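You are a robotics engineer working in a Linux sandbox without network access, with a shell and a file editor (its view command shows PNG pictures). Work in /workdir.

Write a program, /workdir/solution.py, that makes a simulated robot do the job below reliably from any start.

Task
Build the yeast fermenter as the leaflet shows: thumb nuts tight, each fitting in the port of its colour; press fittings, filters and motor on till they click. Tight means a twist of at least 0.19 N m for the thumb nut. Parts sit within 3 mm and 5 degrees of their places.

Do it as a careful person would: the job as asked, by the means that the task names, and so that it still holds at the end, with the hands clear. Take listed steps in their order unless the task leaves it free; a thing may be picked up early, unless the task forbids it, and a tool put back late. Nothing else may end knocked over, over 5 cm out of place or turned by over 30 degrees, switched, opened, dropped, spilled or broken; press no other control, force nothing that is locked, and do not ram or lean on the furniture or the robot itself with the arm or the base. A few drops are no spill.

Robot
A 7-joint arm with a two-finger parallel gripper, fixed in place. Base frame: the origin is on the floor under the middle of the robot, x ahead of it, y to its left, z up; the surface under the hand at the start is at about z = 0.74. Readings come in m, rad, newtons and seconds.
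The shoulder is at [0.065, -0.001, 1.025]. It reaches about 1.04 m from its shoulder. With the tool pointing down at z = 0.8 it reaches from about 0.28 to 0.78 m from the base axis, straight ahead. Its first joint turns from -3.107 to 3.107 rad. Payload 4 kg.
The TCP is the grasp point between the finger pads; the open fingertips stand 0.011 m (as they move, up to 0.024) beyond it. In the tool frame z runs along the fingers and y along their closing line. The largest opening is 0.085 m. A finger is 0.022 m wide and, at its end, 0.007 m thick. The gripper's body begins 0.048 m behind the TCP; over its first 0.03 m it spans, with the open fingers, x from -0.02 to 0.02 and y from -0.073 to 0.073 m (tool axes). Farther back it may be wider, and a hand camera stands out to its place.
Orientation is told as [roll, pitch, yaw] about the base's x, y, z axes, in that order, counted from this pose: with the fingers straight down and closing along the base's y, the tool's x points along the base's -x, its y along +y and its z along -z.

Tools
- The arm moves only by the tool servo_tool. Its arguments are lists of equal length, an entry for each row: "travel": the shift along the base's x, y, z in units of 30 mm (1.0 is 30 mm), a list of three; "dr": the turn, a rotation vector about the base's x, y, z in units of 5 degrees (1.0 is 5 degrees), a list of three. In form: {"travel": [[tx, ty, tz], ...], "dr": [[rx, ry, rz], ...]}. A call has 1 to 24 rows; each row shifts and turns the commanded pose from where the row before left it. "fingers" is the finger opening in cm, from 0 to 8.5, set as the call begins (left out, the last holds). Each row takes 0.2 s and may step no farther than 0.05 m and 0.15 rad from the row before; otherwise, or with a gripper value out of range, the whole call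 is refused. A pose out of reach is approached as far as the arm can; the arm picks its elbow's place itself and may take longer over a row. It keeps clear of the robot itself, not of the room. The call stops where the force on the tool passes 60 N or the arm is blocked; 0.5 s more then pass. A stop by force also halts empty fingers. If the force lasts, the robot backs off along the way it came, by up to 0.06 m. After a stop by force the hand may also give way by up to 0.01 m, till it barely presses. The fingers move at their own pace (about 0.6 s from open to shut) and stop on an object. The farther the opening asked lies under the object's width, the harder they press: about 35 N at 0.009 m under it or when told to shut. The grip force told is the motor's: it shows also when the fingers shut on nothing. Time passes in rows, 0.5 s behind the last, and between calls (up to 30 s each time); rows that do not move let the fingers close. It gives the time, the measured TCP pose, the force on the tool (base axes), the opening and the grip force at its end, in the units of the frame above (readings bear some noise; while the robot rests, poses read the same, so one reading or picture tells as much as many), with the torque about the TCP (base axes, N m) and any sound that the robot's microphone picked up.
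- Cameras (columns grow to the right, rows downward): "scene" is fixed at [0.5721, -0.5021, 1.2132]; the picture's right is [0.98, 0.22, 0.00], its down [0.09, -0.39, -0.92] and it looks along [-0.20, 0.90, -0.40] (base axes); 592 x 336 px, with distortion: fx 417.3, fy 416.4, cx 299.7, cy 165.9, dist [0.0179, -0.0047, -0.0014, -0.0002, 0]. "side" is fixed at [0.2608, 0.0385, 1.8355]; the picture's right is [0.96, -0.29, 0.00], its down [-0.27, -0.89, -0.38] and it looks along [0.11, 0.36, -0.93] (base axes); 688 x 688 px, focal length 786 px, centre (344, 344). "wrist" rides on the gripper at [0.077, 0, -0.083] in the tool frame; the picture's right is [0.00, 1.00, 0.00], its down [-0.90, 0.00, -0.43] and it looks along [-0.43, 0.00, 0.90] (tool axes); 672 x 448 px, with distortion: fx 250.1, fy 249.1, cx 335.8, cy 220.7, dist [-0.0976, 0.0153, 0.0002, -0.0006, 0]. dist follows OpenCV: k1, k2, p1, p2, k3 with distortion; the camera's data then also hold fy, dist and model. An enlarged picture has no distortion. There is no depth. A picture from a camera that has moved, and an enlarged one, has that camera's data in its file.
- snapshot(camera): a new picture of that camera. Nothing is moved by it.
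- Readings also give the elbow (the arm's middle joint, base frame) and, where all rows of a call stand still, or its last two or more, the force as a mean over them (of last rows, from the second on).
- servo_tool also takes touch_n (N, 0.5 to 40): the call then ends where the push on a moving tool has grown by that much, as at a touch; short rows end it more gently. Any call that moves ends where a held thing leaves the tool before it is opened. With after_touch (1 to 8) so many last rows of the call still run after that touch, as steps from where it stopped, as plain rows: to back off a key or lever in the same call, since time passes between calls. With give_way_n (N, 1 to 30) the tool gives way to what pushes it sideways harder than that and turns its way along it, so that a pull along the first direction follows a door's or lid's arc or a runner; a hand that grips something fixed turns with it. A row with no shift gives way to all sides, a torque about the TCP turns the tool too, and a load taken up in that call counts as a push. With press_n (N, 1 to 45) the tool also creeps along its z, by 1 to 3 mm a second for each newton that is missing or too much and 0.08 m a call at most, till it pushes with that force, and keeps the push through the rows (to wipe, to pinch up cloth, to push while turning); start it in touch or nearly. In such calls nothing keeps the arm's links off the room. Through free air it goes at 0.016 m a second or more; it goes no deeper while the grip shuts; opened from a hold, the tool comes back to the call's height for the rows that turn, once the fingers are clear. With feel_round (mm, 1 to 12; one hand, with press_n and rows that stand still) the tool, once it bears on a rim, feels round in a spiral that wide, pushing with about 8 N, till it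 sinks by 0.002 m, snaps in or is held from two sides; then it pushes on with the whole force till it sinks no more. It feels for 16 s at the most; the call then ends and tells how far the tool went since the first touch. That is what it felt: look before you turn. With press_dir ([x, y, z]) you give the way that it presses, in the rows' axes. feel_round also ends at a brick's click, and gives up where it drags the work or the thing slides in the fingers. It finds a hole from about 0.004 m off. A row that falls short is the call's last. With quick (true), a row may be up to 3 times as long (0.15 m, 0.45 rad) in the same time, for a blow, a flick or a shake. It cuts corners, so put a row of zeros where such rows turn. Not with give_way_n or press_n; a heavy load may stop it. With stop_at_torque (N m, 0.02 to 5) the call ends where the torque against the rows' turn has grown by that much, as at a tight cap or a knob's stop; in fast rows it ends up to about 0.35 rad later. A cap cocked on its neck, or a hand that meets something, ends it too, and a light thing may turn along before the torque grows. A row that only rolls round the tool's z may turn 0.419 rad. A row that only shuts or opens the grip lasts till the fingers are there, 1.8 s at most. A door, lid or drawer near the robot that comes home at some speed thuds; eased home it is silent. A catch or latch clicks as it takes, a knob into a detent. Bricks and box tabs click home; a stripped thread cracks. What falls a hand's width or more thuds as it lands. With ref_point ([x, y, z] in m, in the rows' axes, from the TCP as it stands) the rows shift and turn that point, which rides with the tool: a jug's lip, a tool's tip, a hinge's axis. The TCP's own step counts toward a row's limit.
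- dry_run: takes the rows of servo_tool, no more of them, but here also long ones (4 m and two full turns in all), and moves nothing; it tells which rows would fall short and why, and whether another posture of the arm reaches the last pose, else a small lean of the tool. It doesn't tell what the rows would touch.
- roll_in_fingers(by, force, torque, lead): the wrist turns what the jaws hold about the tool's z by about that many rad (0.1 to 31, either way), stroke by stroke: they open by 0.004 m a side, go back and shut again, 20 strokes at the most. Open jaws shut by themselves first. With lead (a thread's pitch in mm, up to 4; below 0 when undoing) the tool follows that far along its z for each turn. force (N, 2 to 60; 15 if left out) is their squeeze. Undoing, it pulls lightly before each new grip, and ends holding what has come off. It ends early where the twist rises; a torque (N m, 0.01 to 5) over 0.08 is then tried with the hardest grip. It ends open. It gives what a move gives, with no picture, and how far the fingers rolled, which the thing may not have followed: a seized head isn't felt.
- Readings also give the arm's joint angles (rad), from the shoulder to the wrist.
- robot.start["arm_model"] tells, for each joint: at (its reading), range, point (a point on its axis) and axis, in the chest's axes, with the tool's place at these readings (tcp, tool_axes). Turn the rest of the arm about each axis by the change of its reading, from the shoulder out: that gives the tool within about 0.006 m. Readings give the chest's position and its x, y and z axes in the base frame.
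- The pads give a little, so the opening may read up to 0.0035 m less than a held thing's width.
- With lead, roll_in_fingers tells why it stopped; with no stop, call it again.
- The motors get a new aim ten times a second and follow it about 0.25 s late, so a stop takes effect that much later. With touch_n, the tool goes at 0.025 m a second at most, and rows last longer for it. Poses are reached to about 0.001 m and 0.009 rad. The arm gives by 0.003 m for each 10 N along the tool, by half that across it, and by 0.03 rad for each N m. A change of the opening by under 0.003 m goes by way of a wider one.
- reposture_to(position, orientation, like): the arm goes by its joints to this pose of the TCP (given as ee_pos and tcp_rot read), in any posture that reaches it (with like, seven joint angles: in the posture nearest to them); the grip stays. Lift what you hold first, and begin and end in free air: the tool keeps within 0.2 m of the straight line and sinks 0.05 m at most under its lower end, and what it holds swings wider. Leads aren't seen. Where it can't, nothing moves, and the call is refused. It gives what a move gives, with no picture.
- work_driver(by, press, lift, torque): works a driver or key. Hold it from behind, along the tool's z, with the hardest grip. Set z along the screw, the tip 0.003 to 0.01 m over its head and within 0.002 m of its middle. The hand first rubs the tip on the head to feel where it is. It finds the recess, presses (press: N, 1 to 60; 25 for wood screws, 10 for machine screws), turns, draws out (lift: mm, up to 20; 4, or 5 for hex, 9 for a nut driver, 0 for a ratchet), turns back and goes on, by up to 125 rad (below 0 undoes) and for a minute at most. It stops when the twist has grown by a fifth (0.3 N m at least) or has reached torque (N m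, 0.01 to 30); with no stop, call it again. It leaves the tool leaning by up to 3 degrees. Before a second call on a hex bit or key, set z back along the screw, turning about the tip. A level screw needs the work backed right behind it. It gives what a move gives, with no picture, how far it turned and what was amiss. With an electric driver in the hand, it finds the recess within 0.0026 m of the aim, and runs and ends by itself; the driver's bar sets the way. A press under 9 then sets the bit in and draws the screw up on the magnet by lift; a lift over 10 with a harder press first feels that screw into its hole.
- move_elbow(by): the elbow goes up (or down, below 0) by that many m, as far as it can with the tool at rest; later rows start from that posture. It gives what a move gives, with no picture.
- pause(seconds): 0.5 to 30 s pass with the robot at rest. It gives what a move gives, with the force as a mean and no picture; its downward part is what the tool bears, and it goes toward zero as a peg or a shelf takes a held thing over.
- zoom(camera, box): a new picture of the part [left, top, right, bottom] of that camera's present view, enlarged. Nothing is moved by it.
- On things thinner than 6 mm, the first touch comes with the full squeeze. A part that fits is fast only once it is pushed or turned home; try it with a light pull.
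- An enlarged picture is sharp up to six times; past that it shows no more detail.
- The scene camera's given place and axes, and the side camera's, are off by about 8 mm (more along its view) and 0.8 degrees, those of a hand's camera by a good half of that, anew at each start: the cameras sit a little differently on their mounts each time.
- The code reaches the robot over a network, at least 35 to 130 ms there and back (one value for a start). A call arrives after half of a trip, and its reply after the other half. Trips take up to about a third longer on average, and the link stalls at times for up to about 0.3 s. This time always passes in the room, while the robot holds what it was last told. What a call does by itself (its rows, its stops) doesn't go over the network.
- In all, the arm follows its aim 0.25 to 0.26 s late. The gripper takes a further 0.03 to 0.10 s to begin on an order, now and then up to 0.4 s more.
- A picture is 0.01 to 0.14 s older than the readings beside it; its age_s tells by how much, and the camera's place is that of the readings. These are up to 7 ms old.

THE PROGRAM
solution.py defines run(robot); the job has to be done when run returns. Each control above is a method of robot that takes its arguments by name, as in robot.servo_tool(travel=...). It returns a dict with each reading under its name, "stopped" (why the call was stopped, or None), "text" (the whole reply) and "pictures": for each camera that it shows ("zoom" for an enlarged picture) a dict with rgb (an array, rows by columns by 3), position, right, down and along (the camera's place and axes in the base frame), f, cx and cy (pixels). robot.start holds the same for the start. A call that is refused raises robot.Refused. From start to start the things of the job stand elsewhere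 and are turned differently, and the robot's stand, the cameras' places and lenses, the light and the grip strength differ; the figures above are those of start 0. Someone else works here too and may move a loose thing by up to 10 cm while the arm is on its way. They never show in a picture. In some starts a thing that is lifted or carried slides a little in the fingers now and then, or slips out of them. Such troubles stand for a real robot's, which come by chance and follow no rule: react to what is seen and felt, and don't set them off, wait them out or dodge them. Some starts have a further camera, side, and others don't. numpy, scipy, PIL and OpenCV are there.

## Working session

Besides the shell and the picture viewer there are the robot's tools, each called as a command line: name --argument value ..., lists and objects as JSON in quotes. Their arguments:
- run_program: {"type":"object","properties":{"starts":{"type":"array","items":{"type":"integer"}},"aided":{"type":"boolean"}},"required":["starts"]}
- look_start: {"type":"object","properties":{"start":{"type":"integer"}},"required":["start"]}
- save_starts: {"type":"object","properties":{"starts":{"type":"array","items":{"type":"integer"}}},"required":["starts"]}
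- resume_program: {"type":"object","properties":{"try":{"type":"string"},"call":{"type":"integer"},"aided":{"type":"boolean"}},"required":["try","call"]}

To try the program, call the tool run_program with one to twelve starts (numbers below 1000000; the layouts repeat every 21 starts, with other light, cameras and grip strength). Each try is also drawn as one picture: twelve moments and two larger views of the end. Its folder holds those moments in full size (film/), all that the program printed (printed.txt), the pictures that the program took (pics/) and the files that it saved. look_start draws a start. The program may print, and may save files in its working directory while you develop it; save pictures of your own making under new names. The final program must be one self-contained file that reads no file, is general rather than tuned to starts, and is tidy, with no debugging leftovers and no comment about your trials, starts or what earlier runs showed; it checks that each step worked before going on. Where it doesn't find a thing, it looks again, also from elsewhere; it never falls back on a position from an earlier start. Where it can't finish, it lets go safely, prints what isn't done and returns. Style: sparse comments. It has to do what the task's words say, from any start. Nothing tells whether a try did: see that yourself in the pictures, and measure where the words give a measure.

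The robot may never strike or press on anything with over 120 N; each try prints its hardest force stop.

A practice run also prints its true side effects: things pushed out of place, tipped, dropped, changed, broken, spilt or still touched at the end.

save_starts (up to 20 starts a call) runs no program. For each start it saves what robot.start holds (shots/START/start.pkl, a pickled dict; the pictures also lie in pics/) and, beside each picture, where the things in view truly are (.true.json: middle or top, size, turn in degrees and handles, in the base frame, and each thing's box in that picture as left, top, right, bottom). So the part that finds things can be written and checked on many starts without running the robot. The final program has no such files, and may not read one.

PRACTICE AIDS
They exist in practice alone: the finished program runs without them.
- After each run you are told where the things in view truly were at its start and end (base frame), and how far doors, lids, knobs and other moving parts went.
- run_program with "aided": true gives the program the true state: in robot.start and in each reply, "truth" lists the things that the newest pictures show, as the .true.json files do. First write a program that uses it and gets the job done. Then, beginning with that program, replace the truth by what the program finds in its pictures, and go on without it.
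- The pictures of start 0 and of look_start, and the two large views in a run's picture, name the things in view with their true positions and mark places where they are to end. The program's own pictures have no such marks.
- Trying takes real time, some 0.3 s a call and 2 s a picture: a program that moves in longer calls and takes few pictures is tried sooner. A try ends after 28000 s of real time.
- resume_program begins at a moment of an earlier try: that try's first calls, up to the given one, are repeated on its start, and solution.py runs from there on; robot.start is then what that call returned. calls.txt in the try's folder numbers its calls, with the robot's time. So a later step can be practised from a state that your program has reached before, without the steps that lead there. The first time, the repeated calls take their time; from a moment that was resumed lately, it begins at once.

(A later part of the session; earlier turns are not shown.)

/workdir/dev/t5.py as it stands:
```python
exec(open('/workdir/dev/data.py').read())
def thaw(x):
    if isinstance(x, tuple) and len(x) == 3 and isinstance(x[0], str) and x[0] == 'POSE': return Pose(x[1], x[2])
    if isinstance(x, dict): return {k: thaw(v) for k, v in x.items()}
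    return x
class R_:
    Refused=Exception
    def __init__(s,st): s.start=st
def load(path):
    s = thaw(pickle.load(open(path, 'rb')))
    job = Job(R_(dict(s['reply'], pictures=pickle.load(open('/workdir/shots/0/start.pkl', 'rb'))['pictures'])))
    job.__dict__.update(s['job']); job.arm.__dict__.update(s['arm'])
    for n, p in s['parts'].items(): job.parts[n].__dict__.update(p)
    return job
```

```bash
cd /workdir && cat src/c_vision.py src/b_models.py
```

```text
# ---------------------------------------------------------------- pictures

CAMERA = Pose([76.8, 0.0, -83.06], spin([0.0, np.radians(-25.5), 0.0]) @ turn(np.pi / 2))


def fingertips(opening):
    """How far the fingertips stand beyond the TCP."""
    return np.sqrt(57.15 ** 2 - (opening / 2 - 5.5) ** 2) - 33.0


def in_hand_body(points, opening):
    x, y, back = abs(points[..., 0]), abs(points[..., 1]) - opening / 2, fingertips(opening) - points[..., 2]
    pads = (x < 12) & (y > -0.4) & (y < 15) & (back > -1)
    links = (x < 21) & (y > -1.5 - 0.6 * np.maximum(back - 40, 0) * (opening > 20)) & (back > 36)
    links &= (y < 24 + 1.3 * (back - 36)) & (y + opening / 2 < 78)
    return pads | links | ((x < 22) & (y + opening / 2 < 45) & (points[..., 2] < -46))


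class Lens:
    def __init__(self, picture):
        self.focal = np.float32([picture["f"], picture.get("fy", picture["f"])])
        self.centre = np.float32([picture["cx"] - 0.5, picture["cy"] - 0.5])
        self.dist = picture.get("dist")
        self.size = np.array(picture["rgb"].shape[1::-1])

    def project(self, points):
        depth = np.maximum(points[..., 2], 1e-3)
        x, y = points[..., 0] / depth, points[..., 1] / depth
        if self.dist is not None:
            k1, k2, p1, p2, k3 = self.dist
            x, y = np.clip(x, -50, 50), np.clip(y, -50, 50)
            r2 = x * x + y * y
            k = 1 + r2 * (k1 + r2 * (k2 + r2 * k3))
            x, y = x * k + 2 * p1 * x * y + p2 * (r2 + 2 * x * x), y * k + p1 * (r2 + 2 * y * y) + 2 * p2 * x * y
        return np.stack([x * self.focal[0] + self.centre[0], y * self.focal[1] + self.centre[1]], -1)

    def shows(self, pixels, border=3):
        return ((pixels > border) & (pixels < self.size - 1 - border)).all(-1)


def camera_axes(picture):
    u, _, vt = np.linalg.svd(np.column_stack([picture["right"], picture["down"], picture["along"]]))
    return u @ vt


def sample(image, pixels, how=cv2.INTER_LINEAR):
    pixels = np.clip(pixels, -9, 9999).astype(np.float32)
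    return cv2.remap(image, pixels, None, how, borderMode=cv2.BORDER_CONSTANT)


def edge_directions(image, floor):
    """Doubled-angle direction of the colour gradient, of length near 1 on any clear edge."""
    gx, gy = (cv2.Sobel(image, cv2.CV_32F, *order, scale=1 / 8) for order in ((1, 0), (0, 1)))
    xx, yy, xy = (cv2.transform(a * b, np.ones((1, 3), np.float32)) for a, b in ((gx, gx), (gy, gy), (gx, gy)))
    strength = xx + yy + floor ** 2
    return cv2.merge([(xx - yy) / strength, 2 * xy / strength])


@lru_cache(maxsize=6)
def smoothed(view):
    return cv2.GaussianBlur(view.rgb.astype(np.float32), (0, 0), 0.7)


@lru_cache(maxsize=3)
def edge_field(view, blur):
    return cv2.GaussianBlur(edge_directions(smoothed(view), 2.0) * view.unexplained[..., None], (0, 0), max(blur, 0.5))


class View:
    """A wrist picture, with the hand's pose and the camera's place on the hand."""

    def __init__(self, picture, hand, mount, opening):
        self.rgb, self.lens, self.hand, self.opening = picture["rgb"], Lens(picture), hand, opening
        self.unexplained = np.ones(self.rgb.shape[:2], np.uint8)
        self.mount(mount)

    def mount(self, mount):
        self.camera = self.hand @ mount
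        self.to_camera = self.camera.inv()

    def project(self, points):
        return self.lens.project(self.to_camera(points))

    def scale(self, point):
        return self.lens.focal[0] / max(self.to_camera(point)[2], 20.0)

    def shows(self, points, hiding=()):
        """Which of the points lie in the picture, and behind neither the hand nor a hiding (solid, pose)."""
        shown = self.lens.shows(self.project(points))
        for other, place in hiding:
            ends, eye = place.inv()(points[shown])[:, None], place.inv()(self.camera.p)
            shown[shown] = ~other.holds(ends + (eye - ends) * np.linspace(0.07, 0.9, 56)[:, None] ** 2).any(1)
        out = points[shown] - self.camera.p
        depths = np.minimum(np.linspace(30, 170, 36), np.linalg.norm(out, axis=1, keepdims=True) - 0.6)
        rays = self.camera.p + unit(out)[:, None] * depths[..., None]
        shown[shown] = ~in_hand_body(self.hand.inv()(rays), self.opening).any(1)
        return shown

    def outline(self, model, pose, hiding=()):
        """The model's edges that this view should show, in the model's axes."""
        points, tangents = model.edges(pose.inv()(self.camera.p))
        seen = self.shows(pose(points), hiding) & (sample(self.unexplained, self.project(pose(points))[None])[0] > 0)
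        return points[seen], tangents[seen]

    def explain(self, things):
        """Lets the edges of these known (model, pose) count for nothing when something else is fitted."""
        for model, pose in things:
            points, tangents = self.outline(model, pose, [thing for thing in things if thing[1] is not pose])
            strokes = self.project(pose(np.stack([points - 2 * tangents, points + 2 * tangents], 1)))
            cv2.polylines(self.unexplained, list(np.int32(strokes.round())), False, 0, int(3 + 1.2 * self.scale(pose.p)))

    def normals(self, points, tangents):
        pixels = self.project(points)
        along = unit(self.project(points + 0.05 * tangents) - pixels)
        return pixels, np.stack([-along[..., 1], along[..., 0]], -1)

    def agreement(self, points, tangents, places, blur):
        """For each row of places, how well edges run there as they do at the points."""
        n = self.normals(points, tangents)[1]
        seen = sample(edge_field(self, round(blur, 1)), self.lens.project(places))
        return seen[..., 0] @ (n[:, 0] ** 2 - n[:, 1] ** 2) + seen[..., 1] @ (2 * n[:, 0] * n[:, 1])

    def snap(self, points, tangents, reach):
        """The nearest strong edge across each point: pixels, normals and weights."""
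        pixels, n = self.normals(points, tangents)
        along = np.stack([n[:, 1], -n[:, 0]], 1)
        steps = np.arange(-np.ceil(1.5 * reach) - 1, np.ceil(1.5 * reach) + 1.1, 0.5)
        across = pixels[:, None] + n[:, None] * steps[:, None]
        colours = sum(sample(smoothed(self), across + along[:, None] * k, cv2.INTER_CUBIC) for k in (-1.5, 0, 1.5)) / 3
        slope, steps = np.linalg.norm(colours[:, 2:] - colours[:, :-2], axis=2), steps[1:-1]
        peak = np.zeros(slope.shape, bool)
        peak[:, 1:-1] = (slope[:, 1:-1] >= slope[:, 2:]) & (slope[:, 1:-1] > slope[:, :-2])
        peak &= self.lens.shows(across[:, 1:-1], 2)
        best = (peak * np.sqrt(slope) * np.exp(-0.5 * (steps / reach) ** 2)).argmax(1).clip(1, len(steps) - 2)
        rows = np.arange(len(best))
        before, top, after = (slope[rows, best + k] for k in (-1, 0, 1))
        offset = steps[best] + 0.25 * (before - after) / np.minimum(before - 2 * top + after, -1e-6)
        found = peak[rows, best]
        return pixels + n * np.where(found, offset, 0)[:, None], n, found * np.clip((top - 1.0) / 3, 0, 1)


def best_views(views, points, count):
    worth = {view: view.shows(points).mean() ** 2 * view.scale(points.mean(0)) for view in views}
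    return [view for view in sorted(worth, key=worth.get)[-count:] if worth[view]]


def settle(residuals, x, weights, tolerance):
    """Robust least squares; x is in units of its prior spread."""
    for _ in range(3):
        r = residuals(x)
        J = np.stack([(residuals(x + 1e-3 * e) - r) / 1e-3 for e in np.eye(len(x))], 1)
        w = weights / (1 + (r / tolerance) ** 2) ** 2
        x = x - np.linalg.solve(J.T @ (J * w[:, None]) + np.eye(len(x)), J.T @ (w * r) + x)
    return x


class Freedom:
    """How far a pose may be off: shifts and turns in the given axes, about a pivot."""

    def __init__(self, pose, spread, axes=np.eye(3), pivot=None):
        self.pose, self.spread, self.axes = pose, np.array(spread, float), axes
        self.pivot = pose.p if pivot is None else pivot

    def at(self, change):
        return self.pose.turned(self.axes @ change[3:], self.pivot).shifted(self.axes @ change[:3])

    def scores(self, views, model, changes, blur, hiding=()):
        R = spin(changes[:, 3:] @ self.axes.T)
        origins = R @ (self.pose.p - self.pivot) + self.pivot + changes[:, :3] @ self.axes.T
        score = np.zeros(len(changes))
        for view in views:
            points, tangents = view.outline(model, self.pose, hiding)
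            if len(points):
                stride = 1 + len(points) // 200
                points, tangents = points[::stride], tangents[::stride]
                turns = (view.to_camera.R @ R @ self.pose.R).astype(np.float32)
                for rows in np.array_split(np.arange(len(R)), 1 + len(R) // 2000):
                    places = (turns[rows].reshape(-1, 3) @ points.T.astype(np.float32)).reshape(len(rows), 3, -1)
                    places += view.to_camera(origins[rows])[..., None]
                    score[rows] += stride * view.agreement(self.pose(points), tangents @ self.pose.R.T, np.swapaxes(places, 1, 2),
                                                           blur * view.scale(self.pose(points.mean(0))))
        return score


def grid(*ranges):
    """All combinations of changes, from a (reach, step) or None for each of the six freedoms."""
    axes = [np.zeros(1) if r is None else np.arange(-int(r[0] / r[1]), int(r[0] / r[1]) + 1) * r[1] for r in ranges]
    return np.stack(np.meshgrid(*axes, indexing="ij"), -1).reshape(-1, 6)


def refine(views, model, freedom, change, hiding=(), reaches=(1.2, 0.7, 0.4, 0.3)):
    """Pulls the model onto the edges; gives its pose and the share of its edges that are there."""
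    x = change / np.maximum(freedom.spread, 1e-9)
    shown = [(view, *view.outline(model, freedom.at(change), hiding)) for view in views]
    shown = [(view, points, tangents) for view, points, tangents in shown if len(points) > 15]
    if not shown:
        return freedom.pose, 0.0
    scales = [view.scale(freedom.at(change)(points.mean(0))) for view, points, _ in shown]
    for reach in reaches:
        pose = freedom.at(x * freedom.spread)
        snapped = [view.snap(pose(points), tangents @ pose.R.T, max(reach * scale, 1.2))
                   for (view, points, tangents), scale in zip(shown, scales)]

        def residuals(x):
            moved = freedom.at(x * freedom.spread)
            return np.concatenate([((view.project(moved(points)) - pixels) * n).sum(1) / max(0.3 * scale, 1.0)
                                   for (view, points, _), (pixels, n, _), scale in zip(shown, snapped, scales)])

        weights = np.concatenate([w for _, _, w in snapped])
        x = settle(residuals, x, weights, max(reach / 0.3, 1.0))
    return freedom.at(x * freedom.spread), float(np.mean(weights * (abs(residuals(x)) < 0.9)))


def fit(views, model, freedom, changes=None, blur=0.6, hiding=(), tries=3):
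    """Refines the best few of the changes."""
    starts = [np.zeros(6)]
    if changes is not None:
        score, lever = freedom.scores(views, model, changes, blur, hiding), 0.4 * model.height + model.radius
        starts = []
        while len(starts) < tries and score.max() > -np.inf:
            starts.append(changes[score.argmax()])
            score[(abs(changes - starts[-1]) * np.repeat([1, lever], 3)).max(1) < 3.5 * blur] = -np.inf
    return max((refine(views, model, freedom, start, hiding) for start in starts), key=lambda found: found[1])


def calibrate(views, model, pose, mount):
    """The camera's place on the hand, from several views of one still thing."""
    spread = np.array([6, 6, 9, 0.01, 0.01, 0.01, 5, 5, 0.5, 0, 0, 0.05])
    freedom = Freedom(pose, spread[6:])

    def apply(x):
        change = x * spread
        moved = mount @ Pose(change[:3], spin(change[3:6]))
        for view in views:
            view.mount(moved)
        return moved, freedom.at(change[6:])

    # Each view is matched by itself first, since the camera's error displaces the thing differently in each.
    x, snapped, shown = np.zeros(12), [], []
    for view in views:
        alone = Freedom(pose, [9, 9, 9, 0.02, 0.02, 0.05])
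        seen, _ = fit([view], model, alone, grid((15, 1.5), (15, 1.5), (6, 6), None, None, (0.04, 0.04)), 1.1)
        shown.append(view.outline(model, seen))
        snapped.append(view.snap(seen(shown[-1][0]), shown[-1][1] @ seen.R.T, 1.5))

    def residuals(x):
        seen = apply(x)[1]
        return np.concatenate([((view.project(seen(points)) - pixels) * n).sum(1)
                               for view, (points, _), (pixels, n, _) in zip(views, shown, snapped)])

    for tolerance in (50, 6, 2, 1, 1):
        weights = np.concatenate([w for _, _, w in snapped])
        x = settle(residuals, x, weights, tolerance)
        moved, seen = apply(x)
        if tolerance <= 2:
            snapped = [view.snap(seen(points), tangents @ seen.R.T, 1.3) for view, (points, tangents) in zip(views, shown)]
    still = Freedom(seen, np.zeros(6))
    return moved, seen, min(refine([view], model, still, np.zeros(6), reaches=(0.3,))[1] for view in views)


# ---------------------------------------------------------------- shapes of the parts

class Round:
    """A solid of revolution, from the (radius, height) corners of its section."""
    CELL = 0.2

    def __init__(self, corners, at=(0.0, 0.0, 0.0), clear=False):
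        self.corners, self.at = np.array(corners, float), np.array(at, float)
        self.low = self.corners[:, 1].min()
        cells = (self.corners - [0, self.low]) / self.CELL + [0, 2]
        solid = np.zeros((int(cells[:, 1].max()) + 4, int(cells[:, 0].max()) + 4), np.uint8)
        if not clear:
            cv2.fillPoly(solid, [np.round(cells).astype(np.int32)], 1)
        self.solid = cv2.erode(solid, np.ones((4, 4), np.uint8), anchor=(1, 1)) > 0

    def holds(self, points):
        q = points - self.at
        row = np.clip((q[..., 2] - self.low) / self.CELL + 2.5, 0, self.solid.shape[0] - 1)
        col = np.minimum(np.hypot(q[..., 0], q[..., 1]) / self.CELL + 0.5, self.solid.shape[1] - 1)
        return self.solid[row.astype(int), col.astype(int)]

    def edges(self, eye, step):
        eye = eye - self.at
        for (r, z), (r2, z2) in zip(self.corners, np.roll(self.corners, -1, 0)):
            if r > 0:
                count = int(np.clip(2 * np.pi * r / step, 16, 150))
                around = np.arange(count) * 2 * np.pi / count
                yield polar(r, around, z) + self.at, polar(1.0, around + np.pi / 2)
            if min(r, r2) > 0 and abs(z2 - z) > 2:
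                cosine = (r + (r2 - r) / (z2 - z) * (eye[2] - z)) / (np.hypot(*eye[:2]) + 1e-9)
                for side in (-1, 1) if abs(cosine) < 1 else ():
                    angle = bearing(eye) + side * np.arccos(cosine)
                    yield straight(polar(r, angle, z) + self.at, polar(r2, angle, z2) + self.at, step)


def straight(a, b, step):
    count = int(np.ceil(np.linalg.norm(b - a) / step))
    points = a + np.outer((np.arange(count) + 0.5) / count, b - a)
    return points, np.tile(unit(b - a), (count, 1))


class Model:
    """Round solids and loose straight edges; z = 0 is the underside."""

    def __init__(self, *rounds, lines=(), step=1.0):
        self.rounds, self.lines, self.step = rounds, lines, step
        self.corners = np.concatenate([r.corners + [np.hypot(*r.at[:2]), r.at[2]] for r in rounds]
                                      + [[(np.hypot(*end[:2]), end[2]) for end in line] for line in lines])
        self.radius, self.height = self.corners.max(0)
        self.middle, self.size = self.height / 2 * UP, np.hypot(2 * self.radius, self.height)
        self.leeway = 0.3 * self.size + 14
        self.posts = [(np.zeros(3), self.radius, lines[0][0][2])] if lines else []
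        for shape in rounds:
            steps = shape.corners[[not ((shape.corners >= c).all(1) & (shape.corners != c).any(1)).any() for c in shape.corners]]
            self.posts += [(shape.at, r, z) for r, z in steps]

    @cached_property
    def skin(self):
        sides = [np.linspace(a, b, 2 + int(gap(a, b) / 4)) for r in self.rounds for a, b in zip(r.corners, r.corners[1:])]
        radii, heights = np.concatenate([self.corners, *sides]).T
        return polar(radii[:, None], np.arange(12) * np.pi / 6, heights[:, None]).reshape(-1, 3)

    def lowest(self, pose):
        return pose.p[2] + (self.corners @ [-np.sin(pose.lean), np.cos(pose.lean)]).min()

    def resting(self, point, R):
        """The pose with the middle over the point and the lowest edge at its height."""
        pose = Pose(point - R @ self.middle, R)
        return pose.raised(point[2] - self.lowest(pose))

    def holds(self, points):
        inside = (abs(points - self.middle) < [self.radius, self.radius, self.height / 2]).all(-1)
        inside[inside] = np.any([r.holds(points[inside]) for r in self.rounds], 0)
        return inside

    def edges(self, eye):
        found = [edge for r in self.rounds for edge in r.edges(eye, self.step)]
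        found += [straight(a, b, self.step) for a, b in self.lines]
        points, tangents = (np.concatenate(part) for part in zip(*found))
        sight_lines = points[:, None] + unit(eye - points)[:, None] * np.geomspace(0.6, 130, 44)[:, None]
        seen = ~self.holds(sight_lines).any(1)
        return points[seen], tangents[seen]


def solid(*corners, at=(0.0, 0.0, 0.0)):
    return Round([(0, corners[0][1]), *corners, (0, corners[-1][1])], at)


def fins(count, inner, outer, thickness, z):
    return [(turn(a) @ [inner, y, z], turn(a) @ [outer, y, z])
            for a in np.arange(count) * 2 * np.pi / count for y in (-thickness / 2, thickness / 2)]


def head(z):
    return [(9.1, z), (9.1, z + 33), (8.2, z + 34)]


def nipple(z):
    return [(4, z), (4, z + 7), (2.5, z + 10)]


STUDS = polar(77.0, np.radians([90, 205, 335]))
COLOURS = ("orange", "green", "yellow", "blue", "red", "white")
PORTS = dict(zip(COLOURS, polar(40.0, np.radians(60 * np.arange(6)), 18.0)))

BASE = Model(
    solid((90, 5), (90, 21), (89, 22), (60.5, 22.2), (55.3, 22.4), (55.3, 25), (51, 30)),
    Round([(11, 30), (11, 57.5), (6.7, 57.5), (4.2, 55), (4.2, 30)]),
    *[solid((4, 22), (4, 144), (3, 144), (3, 160), (2.2, 161), at=stud) for stud in STUDS], step=2.0)
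PLATE = Model(
    Round([(4.5, 0), (66, 0), (66, 7.5), (15, 8), (15, 27.3), (13.5, 29.1), (4.5, 29.2)]),
    *[Round([(9.7, 8), (9.7, 17.7), (7.8, 18), (6.3, 16.3), (6.3, 8)], port * [1, 1, 0]) for port in PORTS.values()],
    *[Round([(3.6, 8), (3.6, 7.9)], stud) for stud in STUDS], step=1.5)
PLATE.posts += [(share * stud, 13, 8) for stud in STUDS for share in (0.85, 1)]
SHAFT = Model(solid((2.5, 0), (4, 2), (4, 28), (7, 28), (7, 34), (4, 34), (4, 131), (2.3, 135)), step=1.5)
IMPELLER = Model(
    Round([(4.2, 1.3), (5.6, 0), (8.7, 0), (8.7, 6), (17.7, 6), (17.7, 8), (8.7, 8), (8.7, 14), (5.6, 14), (4.2, 12.7)]),
    lines=fins(6, 11.5, 24, 1.5, 14))
SPACER = Model(Round([(4.2, 0), (8, 0), (8, 28), (5.6, 28), (4.2, 26.6)]))
GLASS = Model(Round([(55.8, 0), (60, 0), (60, 120), (55.8, 120)], clear=True), step=2.5)
CAGE = Model(*[Round([(51.5, z), (54.5, z), (54.5, z + 10), (51.5, z + 10)]) for z in (5.5, 85.5)],
             lines=fins(4, 47, 53.5, 2, 100) + [(polar(r, a, 100), polar(r, a)) for a in np.arange(4) * np.pi / 2 for r in (47, 53)],
             step=2.5)
GASKET = Model(Round([(60.5, 0), (64.7, 0), (64.7, 12), (55.5, 12), (55.5, 9), (60.5, 9)]), step=2.5)
NUT = Model(Round([(4.2, 0), (7.8, 0), (7.8, 6), (13, 6), (13, 17), (3.2, 17), (3.2, 1)]))
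PROBE = Model(solid((4, 0), (6, 3), (6, 100), *head(100)), step=1.5)
THIN_PROBE = Model(solid((1.5, 0), (2, 2), (2, 66), (6, 78), (6, 100), *head(100)), step=1.5)
SPARGER = Model(solid((5, 0), (5, 14), (3, 16), (3, 76), (6, 88), (6, 110), *head(110), *nipple(144)), step=1.5)
CONDENSER = Model(solid((4.5, 0), (6, 2), (6, 22), (9, 22), (9, 32), (11, 34), (11, 72), (8.8, 74.3), *nipple(74.3)))
PLUG = Model(solid((4.5, 0), (6, 2), (6, 22), (9.3, 22), (9.3, 41), (8.3, 42)))
FILTER = Model(solid((7.5, 0), (7.5, 13), (15, 14.5), (15, 19.5), (15, 24), (15, 28.7), (3, 31), (3, 37), (3.7, 38.5), (2.3, 43)))
MOTOR = Model(Round([(15.3, 0), (20, 0), (20, 14), (20, 73), (18, 75.5), (5.8, 75.5), (5.8, 81), (2.8, 81),
                     (2.8, 70), (0, 70), (0, 14), (15.3, 14)]))
```

```bash
cd /workdir && cat dev/t11.py && cat dev/hooks.py && ls runs | tail -30 && grep -n "glass" runs/025_start132*/log.txt | head -60
```

```text
exec(open('/workdir/dev/t5.py').read())
import re
def cks(d): return sorted(glob.glob(d+'/ck_*.pkl'),key=lambda s:int(s.split('_')[-1][:-4]))
def views_at(d,calls,mount):
    V=[]
    with open(d+'/views.pkl','rb') as f:
        while True:
            try: r=pickle.load(f)
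            except EOFError: break
            if r[0] in calls: V.append(mkview(r,mount))
            if r[0]>=max(calls): break
    return V
def job_at(d,call=None):
    C=cks(d); path=C[1] if call is None else [c for c in C if int(c.split('_')[-1][:-4])<=call][-1]
    job=load(path); m=job.first_map; job.unseen=[]; job.failed=[]; job.held=None
    job.gains=m[2]; job.first_map=Map(views_at(d,[c for _,c in m[1]],job.arm.mount),job.middle,600,m[2])
    job.stands=Obstacles(o for o in job.stands if o[5]!=10); job.card=job.first_map.card(job.base.pose)
    return job
def truth_err(d,call,p,pose):
    T=pickle.load(open(d+'/truths.pkl','rb')).get(call,[]); c=pose(p.model.middle)
    tr=min(T,key=lambda t:np.linalg.norm(np.array(t['centre'])*1000-c),default=None)
    return tr and (tr['name'][:8],(c-np.array(tr['centre'])*1000).round(),tr['tilt'])
def reinspect(d,call,name,point,wide=False,z=0,job=None,propped=True):
    job=job or job_at(d,call); p=job.parts[name]; p.rest(None); n=0
    for l in open(d+'/log.txt'):
        if m:=re.match(r'  #(\d+)',l): n=int(m.group(1))
        if l.startswith(' look_round') and n>=call-1: k=int(l.split()[1]); break
    V=views_at(d,range(call-16,call+1),job.arm.mount)[-k:]
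    job.look_round=lambda *a,**kw: V
    job.inspect=lambda p,pt,*a,**k: print('   closer',pt.round())
    M=[]; match=Bench.match.__get__(job)
    def mm(*a,**k):
        r=match(*a,**k)
        if sys._getframe(1).f_code.co_name=='recognise': M.append(r)
        return r
    job.match=mm; t=time.time()
    ok=Bench.inspect(job,p,np.array([*point,BENCH+z]),1.05,wide,propped)
    m,pose=max(M,key=lambda e:e[0],default=(0,Pose())); pose=p.pose if ok else pose
    print(d[-10:],call,name,ok,f'{m:.2f} lean={np.degrees(pose.lean):.0f} z={p.model.lowest(pose)-BENCH:.0f} {time.time()-t:.0f}s',truth_err(d,call,p,pose),flush=True)
    ims=[overlay(v,p.model,pose,job.neighbours(p,pose)) for v in V]
    return np.hstack([(im*(0.6+0.4*v.unexplained[...,None])).astype(np.uint8) for im,v in zip(ims,V)])


# ---- dev hooks
import pickle, time, re, os, sys, traceback
np.set_printoptions(precision=2, suppress=True, linewidth=200)
COUNT = [0]
FITS = []
T0 = time.time()
TRUTH = {}
JOB = [None]
LOG = open('log.txt', 'w', buffering=1)
def log(*a): print(*a, file=LOG)


class Spy:
    def __init__(self, robot):
        self._r = robot; self.start = robot.start; self.Refused = robot.Refused

    def __getattr__(self, name):
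        def f(**k):
            try: r = getattr(self._r, name)(**k)
            except self.Refused as e:
                COUNT[0] += 1; log(f'  #{COUNT[0]} REFUSED {name} {e}'); raise
            COUNT[0] += 1
            if r.get('truth') is not None: TRUTH[COUNT[0]] = r['truth']
            if name not in ('zoom', 'snapshot'):
                known = ('time_s','ee_pos','tcp_rot','force','mean force','ft_torque','grip_width','finger_force','joint angles','elbow','joints allow','chest')
                extra = [l for l in r['text'].split('\n') if l and not l.startswith(known)]
                o = {a: (round(b, 2) if isinstance(b, float) else b) for a, b in k.items() if a not in ('travel', 'dr', 'position', 'orientation', 'like') and b is not None}
                log(f"  #{COUNT[0]} t={r['time_s']:.0f}/{time.time()-T0:.0f} {name[:5]}{len(k.get('travel',[]))} {o or ''} p={np.round(np.array(r['ee_pos'])*1000,1).tolist()} F={r.get('mean force',r['force'])} T={r['ft_torque']} w={r['grip_width']*1000:.1f}/{r['finger_force']:.0f} j3,7={r['joint angles'][2]:.1f},{r['joint angles'][6]:.1f}", (r['stopped'] or '')[:90], [e[:300] for e in extra if not e.startswith('stopped in row')] or '')
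            return r
        return f


def overlay(v, model, pose, hiding=()):
    im = (255*(v.rgb/255.)**0.8).astype(np.uint8)[...,::-1].copy(); P, T = v.outline(model, pose, hiding)
    if len(P):
        sc = v.scale(pose(P.mean(0))); px, n, w = v.snap(pose(P), T@pose.R.T, max(1.2, 0.3*sc)); uv = v.project(pose(P))
        ok = (abs(((uv-px)*n).sum(1)) < 0.9*max(1, 0.3*sc)) & (w > 0.4)
        for u, o in zip(uv, ok): cv2.circle(im, tuple(np.round(u*16).astype(int)), 12, (255,255,0) if o else (255,0,255), -1, cv2.LINE_AA, 4)
    return im


def mname(model):
    return next((k for k, v in globals().items() if v is model and k.isupper()), 'X')


_fit, _vinit = fit, View.__init__
def _vi(self, picture, hand, mount, opening):
    _vinit(self, picture, hand, mount, opening); self.call = COUNT[0]
    with open('views.pkl', 'ab') as f:
        pickle.dump((COUNT[0], {k: (cv2.imencode('.png', v)[1] if k == 'rgb' else v) for k, v in picture.items()}, hand.p, hand.R, opening, mount.p, mount.R), f)
View.__init__ = _vi
QUIET = [0]
TN = dict(SHAFT='shaft', IMPELLER='impeller', SPACER='spacer', GLASS='glass', CAGE='cage', GASKET='gasket', PLATE='plate', NUT='nut', PROBE='probe', THIN_PROBE='probe', SPARGER='sparger', CONDENSER='condenser', PLUG='plug', FILTER='filter', MOTOR='motor', BASE='base')


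def true_off(model, pose, call):
    c = pose([0, 11.3 if model is PLATE else 0, model.height / 2])
    ts = [t for t in TRUTH.get(call, []) if TN.get(mname(model), '?') in t['name']]
    if not ts: return ''
    t = min(ts, key=lambda t: np.linalg.norm(np.array(t['centre']) * 1000 - c))
    return f"err={c - np.array(t['centre']) * 1000} ttilt={t['tilt']}"


def fit(views, model, freedom, changes=None, blur=0.6, hiding=(), *a, **k):
    pose, share = _fit(views, model, freedom, changes, blur, hiding, *a, **k)
    if QUIET[0]: return pose, share
    P = lambda p: (p.p, p.R)
    who = traceback.extract_stack()[-2].name
    if who == 'match': who = WHO[0]
    if not views: return pose, share
    FITS.append(dict(model=mname(model), who=who, views=[(v.call, P(v.hand), P(v.camera), v.opening) for v in views], pose=P(pose), share=share,
                     start=P(freedom.pose), spread=freedom.spread, axes=freedom.axes, pivot=freedom.pivot, hiding=[(mname(m), P(p)) for m, p in hiding], truth=TRUTH.get(views[-1].call)))
    log(f'  fit@{views[-1].call} {who} {mname(model)} {share:.2f} at={pose.p} d={freedom.axes.T @ (pose.p - freedom.pose.p)} r={np.degrees(freedom.axes.T @ twist(pose.R @ freedom.pose.R.T))}', true_off(model, pose, views[-1].call))
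    cv2.imwrite(f'fit_{views[-1].call:03d}_{mname(model)}.jpg', overlay(views[-1], model, pose, hiding)) if who != '<genexpr>' else 0
    pickle.dump(FITS, open('fits.pkl', 'wb'))
    return pose, share


def traced(cls, name, quiet=False, show=lambda self, a, r: r):
    old = getattr(cls, name)
    def new(self, *a, **k):
        QUIET[0] += quiet
        try: r = old(self, *a, **k)
        finally: QUIET[0] -= quiet
        log(f' {name}', *[x.name for x in a if isinstance(x, Part)], show(self, a, r))
        return r
    setattr(cls, name, new)
traced(Bench, 'find', True, lambda s, a, r: (r, a[0].pose and (a[0].pose.p, round(np.degrees(wrap(a[0].pose.yaw))))))
traced(Bench, 'examine', False, lambda s, a, r: f'{r[0]:.2f} {a[2]}')
traced(Bench, 'calibrate', True, lambda s, a, r: (r, (CAMERA.inv() @ s.arm.mount).p))
traced(Bench, 'choose', False, lambda s, a, r: r and f'{"PINCH " * r.makeshift}roll={Posture(r.hand).roll:.1f}{"!" if Posture(r.hand).awkward else ""} tilt={180-np.degrees(r.hand.lean):.0f} room={clearance(r.hand(hand_cloud(r.opening)), s.obstacles(a[1] if len(a) > 1 else None)):.1f} reach={Posture(r.hand).margin:.0f}')
traced(Job, 'insert', False, lambda s, a, r: f'{s.height_over(a[0]):.1f} miss={(s.carried.p - a[0].p)[:2]} lean={np.degrees(s.carried.lean):.1f}')
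traced(Job, 'screw')
def pstr(p): return p and f'{p.p} lean={np.degrees(p.lean):.0f} az={np.degrees(bearing(p.R[:, 2])):.0f}'
traced(Bench, 'identify', True, lambda s, a, r: [round(float(m), 2) for m, _ in r] + [a[2][:2].round()])
def _shown(s, a, r):
    if r: cv2.imwrite(f'insp_{COUNT[0]:03d}.jpg', np.hstack([overlay(v, a[0].model, a[0].pose) for v in LAST[0]]))
    m, pose, share = max(MERITS, key=lambda e: e[0], default=(0, None, 0)); MERITS.clear()
    if pose and not r: cv2.imwrite(f'nope_{COUNT[0]:03d}.jpg', np.hstack([overlay(v, a[0].model, pose) for v in LAST[0]]))
    pose = a[0].pose if r else pose
    return f'@{COUNT[0]} {a[1][:2].round()} {r} merit={m:.2f}/{share:.2f} {pstr(pose)} ' + (true_off(a[0].model, pose, COUNT[0]) if pose else '')
MERITS = []
_match = Bench.match
def _m(self, part, views, *a, **k):
    who = WHO[0] = sys._getframe(1).f_code.co_name
    m, pose = _match(self, part, views, *a, **k)
    if who == 'recognise': MERITS.append((m, pose, 0))
    if not QUIET[0]: log(f'   merit {m:.2f}')
    return m, pose
Bench.match = _m
WHO = [None]
traced(Bench, 'follow_base', False, lambda s, a, r: (s.base.pose.p, s.base.pose.yaw))
traced(Arm, 'unwind')
traced(Bench, 'inspect', True, _shown)
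LAST = [None]
traced(Bench, 'look_round', False, lambda s, a, r: LAST.__setitem__(0, r) or len(r))
traced(Job, 'pick', False, lambda s, a, r: f'slant={180 - np.degrees(s.in_hand.lean):.0f} tilt={180 - np.degrees(s.arm.hand.lean):.0f}')
traced(Job, 'set_down')
traced(Job, 'recover')
_tinit = Trouble.__init__
def _ti(self, *a): _tinit(self, *a); log('TROUBLE', *a); TROUBLES.append(f'#{COUNT[0]} {str(a[0])[:70]}')
Trouble.__init__ = _ti
TROUBLES = []


def freeze(x):
    if isinstance(x, Pose): return ('POSE', x.p, x.R)
    if isinstance(x, Obstacles): return list(x)
    if isinstance(x, Map): return ('MAP', [(getattr(v, 'folder', os.getcwd()), v.call) for v in x.views], x.gains)
    if isinstance(x, dict): return {k: freeze(v) for k, v in x.items()}
    return x
def thaw(x):
    if isinstance(x, tuple) and len(x) == 3 and isinstance(x[0], str) and x[0] == 'POSE': return Pose(x[1], x[2])
    if isinstance(x, dict): return {k: thaw(v) for k, v in x.items()}
    return x


def checkpoint(job, tag):
    s = dict(count=COUNT[0], tag=tag, job={k: v for k, v in job.__dict__.items() if k not in ('arm', 'parts', 'held', 'base', 'plate', 'glass', 'grip')}, held=job.held and job.held.name,
             parts={n: {k: v for k, v in p.__dict__.items() if k in ('pose', 'placed', 'sunk', 'home')} for n, p in job.parts.items()},
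             arm={k: v for k, v in job.arm.__dict__.items() if k in ('aim', 'mount')}, reply={k: v for k, v in job.arm.reply.items() if k != 'pictures'})
    pickle.dump(freeze(s), open(f'ck_{COUNT[0]}.pkl', 'wb'))
    log(f'== {COUNT[0]} {tag}')


def load_views(folder, calls, mount):
    out = []
    with open(folder + '/views.pkl', 'rb') as f:
        while len(out) < len(calls):
            c, pic, p, R, op, *_ = pickle.load(f)
            if c in calls:
                n, COUNT[0] = COUNT[0], c
                out.append(View(dict(pic, rgb=cv2.imdecode(pic['rgb'], 1)), Pose(p, R), mount, op)); COUNT[0] = n
    return out


def restore(robot, path):
    s = thaw(pickle.load(open(path, 'rb')))
    robot.start = dict(s['reply'], pictures=pickle.load(open('/workdir/shots/0/start.pkl', 'rb'))['pictures'])
    job = Job(robot); job.__dict__.update(s['job']); job.arm.__dict__.update(s['arm']); job.stands = Obstacles(job.stands); COUNT[0] = s['count']
    for n, p in s['parts'].items(): job.parts[n].__dict__.update(p)
    for k in ('first_map', 'last_map'):
        if m := s['job'].get(k): setattr(job, k, Map(load_views(os.path.dirname(path), [c for _, c in m[1]], job.arm.mount), job.middle, 600, m[2], job.card))
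    job.held = job.parts[s['held']] if s['held'] else None
    return job, s['tag']


def dev_run(robot, skip=(), until=None, go_on=()):
    pickle.dump(robot.start.get('truth'), open('truth.pkl', 'wb'))
    robot = Spy(robot)
    job, tag = restore(robot, RESUME) if RESUME else (Job(robot), None)
    name = None
    try:
        for name, step in job.steps():
            if tag and name != tag: continue
            tag = None
            if name.startswith(skip): continue
            checkpoint(job, name)
            try: step()
            except Trouble:
                if not name.endswith(go_on): raise
                log('FAILED', name); TROUBLES.insert(0, 'FAILED ' + name); job.withdraw()
            if name == until: break
        end = 'END'
    except Trouble as e:
        end = f'GAVE UP at {name}'
    except Exception:
        log(traceback.format_exc()); end = f'CRASH at {name} ' + traceback.format_exc()[-200:]
    with suppress(Exception): job.withdraw()
    pickle.dump(TRUTH, open('truths.pkl', 'wb'))
    log(end); print(end, f'{time.time()-T0:.0f}s cpu {time.process_time():.0f}', [t for t in TROUBLES if 'left the tool' not in t][:4])
023_start106
023_start107
023_start108
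023_start109
023_start110
023_start111
024_start112
024_start113
024_start114
024_start115
024_start116
024_start117
024_start118
024_start119
024_start120
024_start121
024_start122
024_start123
025_start124
025_start125
025_start126
025_start127
025_start128
025_start129
025_start130
025_start131
025_start132
025_start133
025_start134
025_start135
31: examine glass 1.90 [222.64 641.09 740.  ]
32: find glass (True, (array([222.41, 641.5 , 740.  ]), 0))
191:== 107 glass
192: choose glass roll=0.1 tilt=0 room=30.0 reach=48
197: choose glass roll=0.1 tilt=0 room=30.0 reach=49
202: pick glass slant=0 tilt=0
214: recover glass True
```

```bash
cd /workdir && cat src/d_arm.py && cat dev/build.py
```

```text
# ---------------------------------------------------------------- the arm

SHOULDER = np.array([60.0, 0.0, 1025.0])
UPPER_ARM, FOREARM, WRIST = 420.8, 314.4, 309.5


class Posture:
    """The arm at a pose of the hand, with the elbow up; `margin` tells how far the pose lies inside its reach."""

    def __init__(self, hand):
        x, y, z = hand.R.T
        self.wrist = hand.p - WRIST * z
        out = self.wrist - SHOULDER
        length = np.linalg.norm(out)
        bend = np.arccos(np.clip((length ** 2 + FOREARM ** 2 - UPPER_ARM ** 2) / (2 * length * FOREARM), -1, 1))
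        slope = np.arcsin(out[2] / length) - bend
        self.forearm, self.side = polar(np.cos(slope), bearing(out), np.sin(slope)), polar(1.0, bearing(out) + np.pi / 2)
        flex, hinge = np.arccos(np.clip(self.forearm @ z, -1, 1)), unit(np.cross(self.forearm, z))
        over = hinge @ self.side < -0.35
        self.awkward = over or flex < 0.3
        self.roll = wrap(np.arctan2(x @ hinge, -y @ hinge) + np.pi * over)
        self.margin = min(UPPER_ARM + FOREARM - 8 - length, length - 255, 200 * (2.0 - flex))

    def underside(self):
        rim = np.array([48 * self.side, -48 * self.side, -48 * UP, 48 * np.cross(self.forearm, self.side)])
        return np.concatenate([self.wrist - back * self.forearm + rim for back in range(0, 200, 40)])


@lru_cache(maxsize=100)
def hand_cloud(opening):
    """Points on the outside of the hand, in tool axes."""
    tip, half = fingertips(opening), opening / 2
    finger = [(11, half, tip - 36), (11, half, tip), (11, half + 7, tip), (11, half + 13.5, tip - 8),
              (11, half + 14, tip - 30), (19, half + 16, tip - 38), (14, half + 34, tip - 42),
              (14, 64 + 0.13 * opening, -62), (14, 64 + 0.13 * opening, -100)]
    knuckle = [(19, half + 1, tip - 38), (19, 13, -48), (20, 0, -48), (38, 0, -78)]
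    points = [straight(np.multiply(a, [sx, sy, 1.0]), np.multiply(b, [sx, sy, 1.0]) + 1e-3, 7)[0]
              for corners in (finger, knuckle) for a, b in zip(corners, corners[1:]) for sx in (-1, 0, 1) for sy in (-1, 1)]
    points += [np.multiply(finger[1:3], [sx, sy, 1]) for sx in (-1, 1) for sy in (-1, 1)]
    around = np.arange(24) * np.pi / 12
    points += [polar(r, around, z) for r, z in ((40, -80), (44, -110), (47, -150), (48, -200), (48, -260))]
    camera = product(np.linspace(64, 101, 6), np.linspace(-16, 16, 5), (-74, -113))
    bracket = product((48, 56), (-10, 0, 10), (-96,))
    sensor = product(np.linspace(42, 78, 5), np.linspace(-49, 49, 13), (-138, -172))
    connector = product((-48, -58), (-14, -7, 0, 7, 14), (-79, -118))
    return np.concatenate(points + [np.array([*camera, *bracket, *sensor, *connector])])


def prism(a, b, top, radius=0.0, half_width=0.0):
    """An obstacle that stands on the bench: a strip from a to b, grown by a radius."""
    return (a[0] + b[0]) / 2, (a[1] + b[1]) / 2, bearing(b - a), gap(a, b) / 2, half_width, radius, top


def beside(points, obstacles):
    """How far each point lies beside and above each obstacle near them."""
    def side(points, obstacles):
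        x, y, angle, half_length, half_width, radius, _ = obstacles.T
        x, y = points[:, :1] - x, points[:, 1:2] - y
        u = abs(x * np.cos(angle) + y * np.sin(angle)) - half_length
        v = abs(y * np.cos(angle) - x * np.sin(angle)) - half_width
        return np.hypot(np.maximum(u, 0), np.maximum(v, 0)) + np.minimum(np.maximum(u, v), 0) - radius

    obstacles, middle = np.array(obstacles).reshape(-1, 7), points.mean(0)
    near = side(middle[None], obstacles)[0] < np.hypot(*(points - middle)[:, :2].T).max() + 30
    near &= obstacles[:, -1] > points[:, 2].min() - 30
    return side(points, obstacles[near]), points[:, 2:] - obstacles[near, -1]


class Obstacles(list):
    def holds(self, points):
        if not points.size:
            return np.zeros(points.shape[:-1], bool)
        side, above = beside(points.reshape(-1, 3), self)
        return (np.maximum(side, above) < -1.5).any(1).reshape(points.shape[:-1])


def clearance(points, obstacles):
    side, above = beside(points, obstacles)
    apart = np.where((side > 0) & (above > 0), np.hypot(side, above), np.maximum(side, above))
    return apart.min(initial=30.0)


def strain(hand, opening, obstacles, lift):
    """What speaks against a pose of the hand: its reach, the wrist's angle, and the room round it and its way in."""
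    posture = Posture(hand)
    roll, margin = abs(posture.roll), min(posture.margin, Posture(hand.raised(lift)).margin)
    if margin < 0 or roll > 2.75:
        return np.inf
    points = np.concatenate([hand(hand_cloud(opening)), hand(hand_cloud(opening)[::3] - 45 * UP), posture.underside()])
    room = min(clearance(points, obstacles), 20)
    if room < 0.5 or points[:, 2].min() < BENCH + 0.5:
        return np.inf
    return (0.6 * max(15 - margin, 0) + 5 * roll + 60 * max(roll - 2.1, 0) + 130 * posture.awkward
            + 1.2 * (20 - room) + 25 * max(4 - room, 0))


def rise_needed(points, obstacles, margin):
    side, above = beside(points, obstacles)
    return margin - np.min(above[side < 20], initial=points[:, 2].min() - BENCH)


def between(start, goal, step):
    shift, rotation = goal.p - start.p, twist(goal.R @ start.R.T)
    rows = int(max(1, np.ceil(np.linalg.norm(shift) / step), np.ceil(np.linalg.norm(rotation) / 0.142)))
    return [Pose(start.p + shift * k / rows, spin(rotation * k / rows) @ start.R) for k in range(1, rows + 1)]


def paced(corners, step):
    """Rows along a chain of poses, with a gentle start and stop."""
    pairs = list(zip(corners, corners[1:]))
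    turns = [twist(b.R @ a.R.T) for a, b in pairs]
    costs = [max(np.linalg.norm(b.p - a.p) / step, np.linalg.norm(w) / 0.14, 1e-6) for (a, b), w in zip(pairs, turns)]
    marks = np.concatenate([[0], np.cumsum(costs)])
    if marks[-1] < 0.01:
        return []
    shares = np.ones(int(np.ceil(marks[-1])) + 1)
    shares[[0, -1]] = 0.5
    poses = []
    for mark in np.cumsum(shares) / shares.sum() * marks[-1]:
        k = min(np.searchsorted(marks, mark), len(pairs)) - 1
        (a, b), s = pairs[k], (mark - marks[k]) / costs[k]
        poses.append(Pose(a.p + (b.p - a.p) * s, spin(turns[k] * s) @ a.R))
    return poses


class Arm:
    def __init__(self, robot):
        self.robot, self.reply = robot, robot.start
        self.aim = self.hand
        self.mount = CAMERA
        self.lens = Lens(robot.start["pictures"]["wrist"])
        self.heard = ""

    @property
    def hand(self):
        R = Rotation.from_euler("xyz", self.reply["tcp_rot"]).as_matrix() @ FINGERS_DOWN
        return Pose(np.array(self.reply["ee_pos"]) * 1000, R)

    @property
    def opening(self):
        return self.reply["grip_width"] * 1000

    @property
    def force(self):
        return np.array(self.reply.get("mean force", self.reply["force"]))

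    def is_at(self, pose, slack=3.0):
        return abs(self.hand.p - pose.p).max() < slack and abs(twist(self.hand.R @ pose.R.T)).max() < slack / 100

    def call(self, control, **arguments):
        try:
            self.reply = getattr(self.robot, control)(**arguments)
        except self.robot.Refused as refusal:
            raise Trouble(f"{control} was refused: {refusal}") from None
        self.heard += self.reply["text"]
        return self.reply

    def follow(self, poses, opening=None, **options):
        """Moves through the poses, one to a row; tells why it stopped short, if it did."""
        if opening is not None:
            options["fingers"] = float(np.clip(opening, 0, 85)) / 10
        while poses:
            poses = between(self.aim, poses[0], 48) + poses[1:]
            rows, poses = [self.aim, *poses[:24]], poses[24:]
            self.call("servo_tool", **options,
                      travel=[((b.p - a.p) / 30).tolist() for a, b in zip(rows, rows[1:])],
                      dr=[(twist(b.R @ a.R.T) / np.radians(5)).tolist() for a, b in zip(rows, rows[1:])])
            arrived = self.is_at(rows[-1]) and not (self.reply["stopped"] or "press_n" in options)
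            self.aim = rows[-1] if arrived else self.hand
            if self.reply["stopped"]:
                break
        return self.reply["stopped"]

    def line(self, goal, step=40.0, rest=0, **options):
        return self.follow(between(self.aim, goal, step) + [goal] * rest, **options)

    def fingers(self, opening):
        self.follow([self.aim], opening)

    def settle_at(self, goal, tolerance):
        """Goes to the goal and takes out what the arm misses it by, sideways."""
        if self.aim.p[2] - goal.p[2] > 25:
            self.descend(self.aim.p[2] - goal.p[2] - 15, 8)
        self.line(goal, 20, rest=2)
        for _ in range(4):
            miss = (goal.p - self.hand.p) * [1, 1, 0]
            if abs(miss).max() < tolerance:
                break
            self.line(self.aim.shifted(0.7 * miss), rest=2)

    def descend(self, depth, touch, way=-UP):
        """Straight on, slowly at both ends, till the hand touches; tells if it did."""
        slow = np.arange(0.0, 12.0, 2.0)
        depths = np.unique(np.clip(np.concatenate([slow + 2, np.arange(12, depth - 10, 30), depth - slow]), 0, depth))
        return self.follow([self.aim.shifted(d * way) for d in depths], touch_n=touch)

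    def way(self, goal, heights):
        """Poses across to the goal at these heights, turning the way that the wrist allows."""
        start = self.aim
        swing = wrap(bearing(goal.p - SHOULDER) - bearing(start.p - SHOULDER))
        yaw = Posture(goal).roll - self.reply["joint angles"][6] + swing
        yaw += wrap(goal.yaw - start.yaw - yaw)
        leans = [turn(-pose.yaw) @ pose.R for pose in (start, goal)]
        tipping = twist(leans[1] @ leans[0].T)
        poses = []
        for s, z in zip(np.linspace(0, 1, len(heights)), heights):
            p = start.p + (goal.p - start.p) * s
            pose = Pose([*p[:2], z], turn(start.yaw + yaw * s) @ spin(tipping * s) @ leans[0])
            outward = polar(2.0, bearing(p - SHOULDER)) * (1 if gap(p, SHOULDER) < 400 else -1)
            for _ in range(80):
                if Posture(pose).margin >= 0:
                    break
                pose = pose.shifted(outward)
            poses.append(pose)
        return poses

    def travel(self, goal, body, obstacles, laden, opening):
        """Takes the body (points in tool axes) over the obstacles; a load goes calmly and no higher than it must."""
        heights = np.linspace(self.aim.p[2], goal.p[2], 31)
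        if laden:
            heights[:] = heights.min()
        for _ in range(4):
            way = self.way(goal, heights)
            rises = np.array([rise_needed(pose(body), obstacles, 12 if laden else 18) for pose in way])
            if rises.max() < 0.5:
                break
            needed = maximum_filter1d((heights + rises) * (rises > 0), 3 if laden else 61)
            heights = np.maximum(heights, needed)
        heights = np.minimum(np.maximum.accumulate(heights), np.maximum.accumulate(heights[::-1])[::-1])
        way = self.way(goal, heights)
        if laden:
            up, on = [], paced([self.aim, *way, goal], 22)
        else:
            up, on = paced([self.aim, way[0]], 44), paced(way, 44) + paced([way[-1], goal], 44)
        if (up and self.follow(up)) or self.follow(on + [goal] * 3, opening):
            raise Trouble(f"the arm stopped on its way: {self.reply['stopped']}")
        if abs(self.reply["joint angles"][2]) > 0.6:
            self.call("move_elbow", by=0.3)
            self.aim = self.hand
            self.line(goal, rest=3)

    def rise(self, height):
        if self.aim.p[2] < height:
            top = self.way(self.aim, [height])[0]
            self.follow(paced([self.aim, self.aim.raised((height - self.aim.p[2]) / 2), top], 40))

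    def unwind(self):
        """Rises clear of everything and takes the usual posture."""
        self.rise(BENCH + 400)
        azimuth = bearing(self.aim.p - SHOULDER)
        self.reposture([Pose(SHOULDER * [1, 1, 0] + polar(radius, azimuth, BENCH + 400), hand_axes(azimuth + np.pi))
                        for radius in (480, 520, 440)])

    def reposture(self, goals):
        """Goes to the first goal that it can, with the elbow up and the wrist in the middle of its range."""
        for goal in goals:
            like = [float(bearing(goal.p - SHOULDER)), 0.3, 0.0, 1.4, 0.0, 1.3, float(Posture(goal).roll)]
            orientation = Rotation.from_matrix(goal.R @ FINGERS_DOWN).as_euler("xyz")
            with suppress(Trouble):
                self.call("reposture_to", position=(goal.p / 1000).tolist(), orientation=orientation.tolist(), like=like)
                self.aim = self.hand
                return

    def view_of(self, points):
        """A wrist picture, enlarged to show just these points."""
        pixels = self.lens.project((self.hand @ self.mount).inv()(points))
        low, high = np.clip(pixels.min(0), 0, self.lens.size), np.clip(pixels.max(0), 0, self.lens.size)
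        return self.view((low + high) / 2 / self.lens.size, np.clip(((high - low) / self.lens.size).max(), 1 / 6, 1))

    def view(self, middle=(0.5, 0.5), share=1.0):
        if share > 0.95:
            picture = self.robot.snapshot(camera="wrist")["pictures"]["wrist"]
        else:
            middle = np.clip(middle, share / 2, 1 - share / 2)
            box = np.concatenate([(middle + side * share / 2) * self.lens.size for side in (-1, 1)])
            picture = self.robot.zoom(camera="wrist", box=box.round().astype(int).tolist())["pictures"]["zoom"]
        return View(picture, Pose(self.hand.p, camera_axes(picture) @ CAMERA.R.T), self.mount, self.opening)


import sys,glob
# build.py final | build.py EXPFILE [RESUME_CK]
src=''.join(open(f).read() for f in sorted(glob.glob('/workdir/src/*.py')))
if sys.argv[1]!='final':
    src+=open('/workdir/dev/hooks.py').read()+f"RESUME = {repr(sys.argv[2]) if len(sys.argv)>2 else None}\n"+open(sys.argv[1]).read()
open('/workdir/solution.py','w').write(src.rstrip()+'\n'); compile(src,'s','exec')
```

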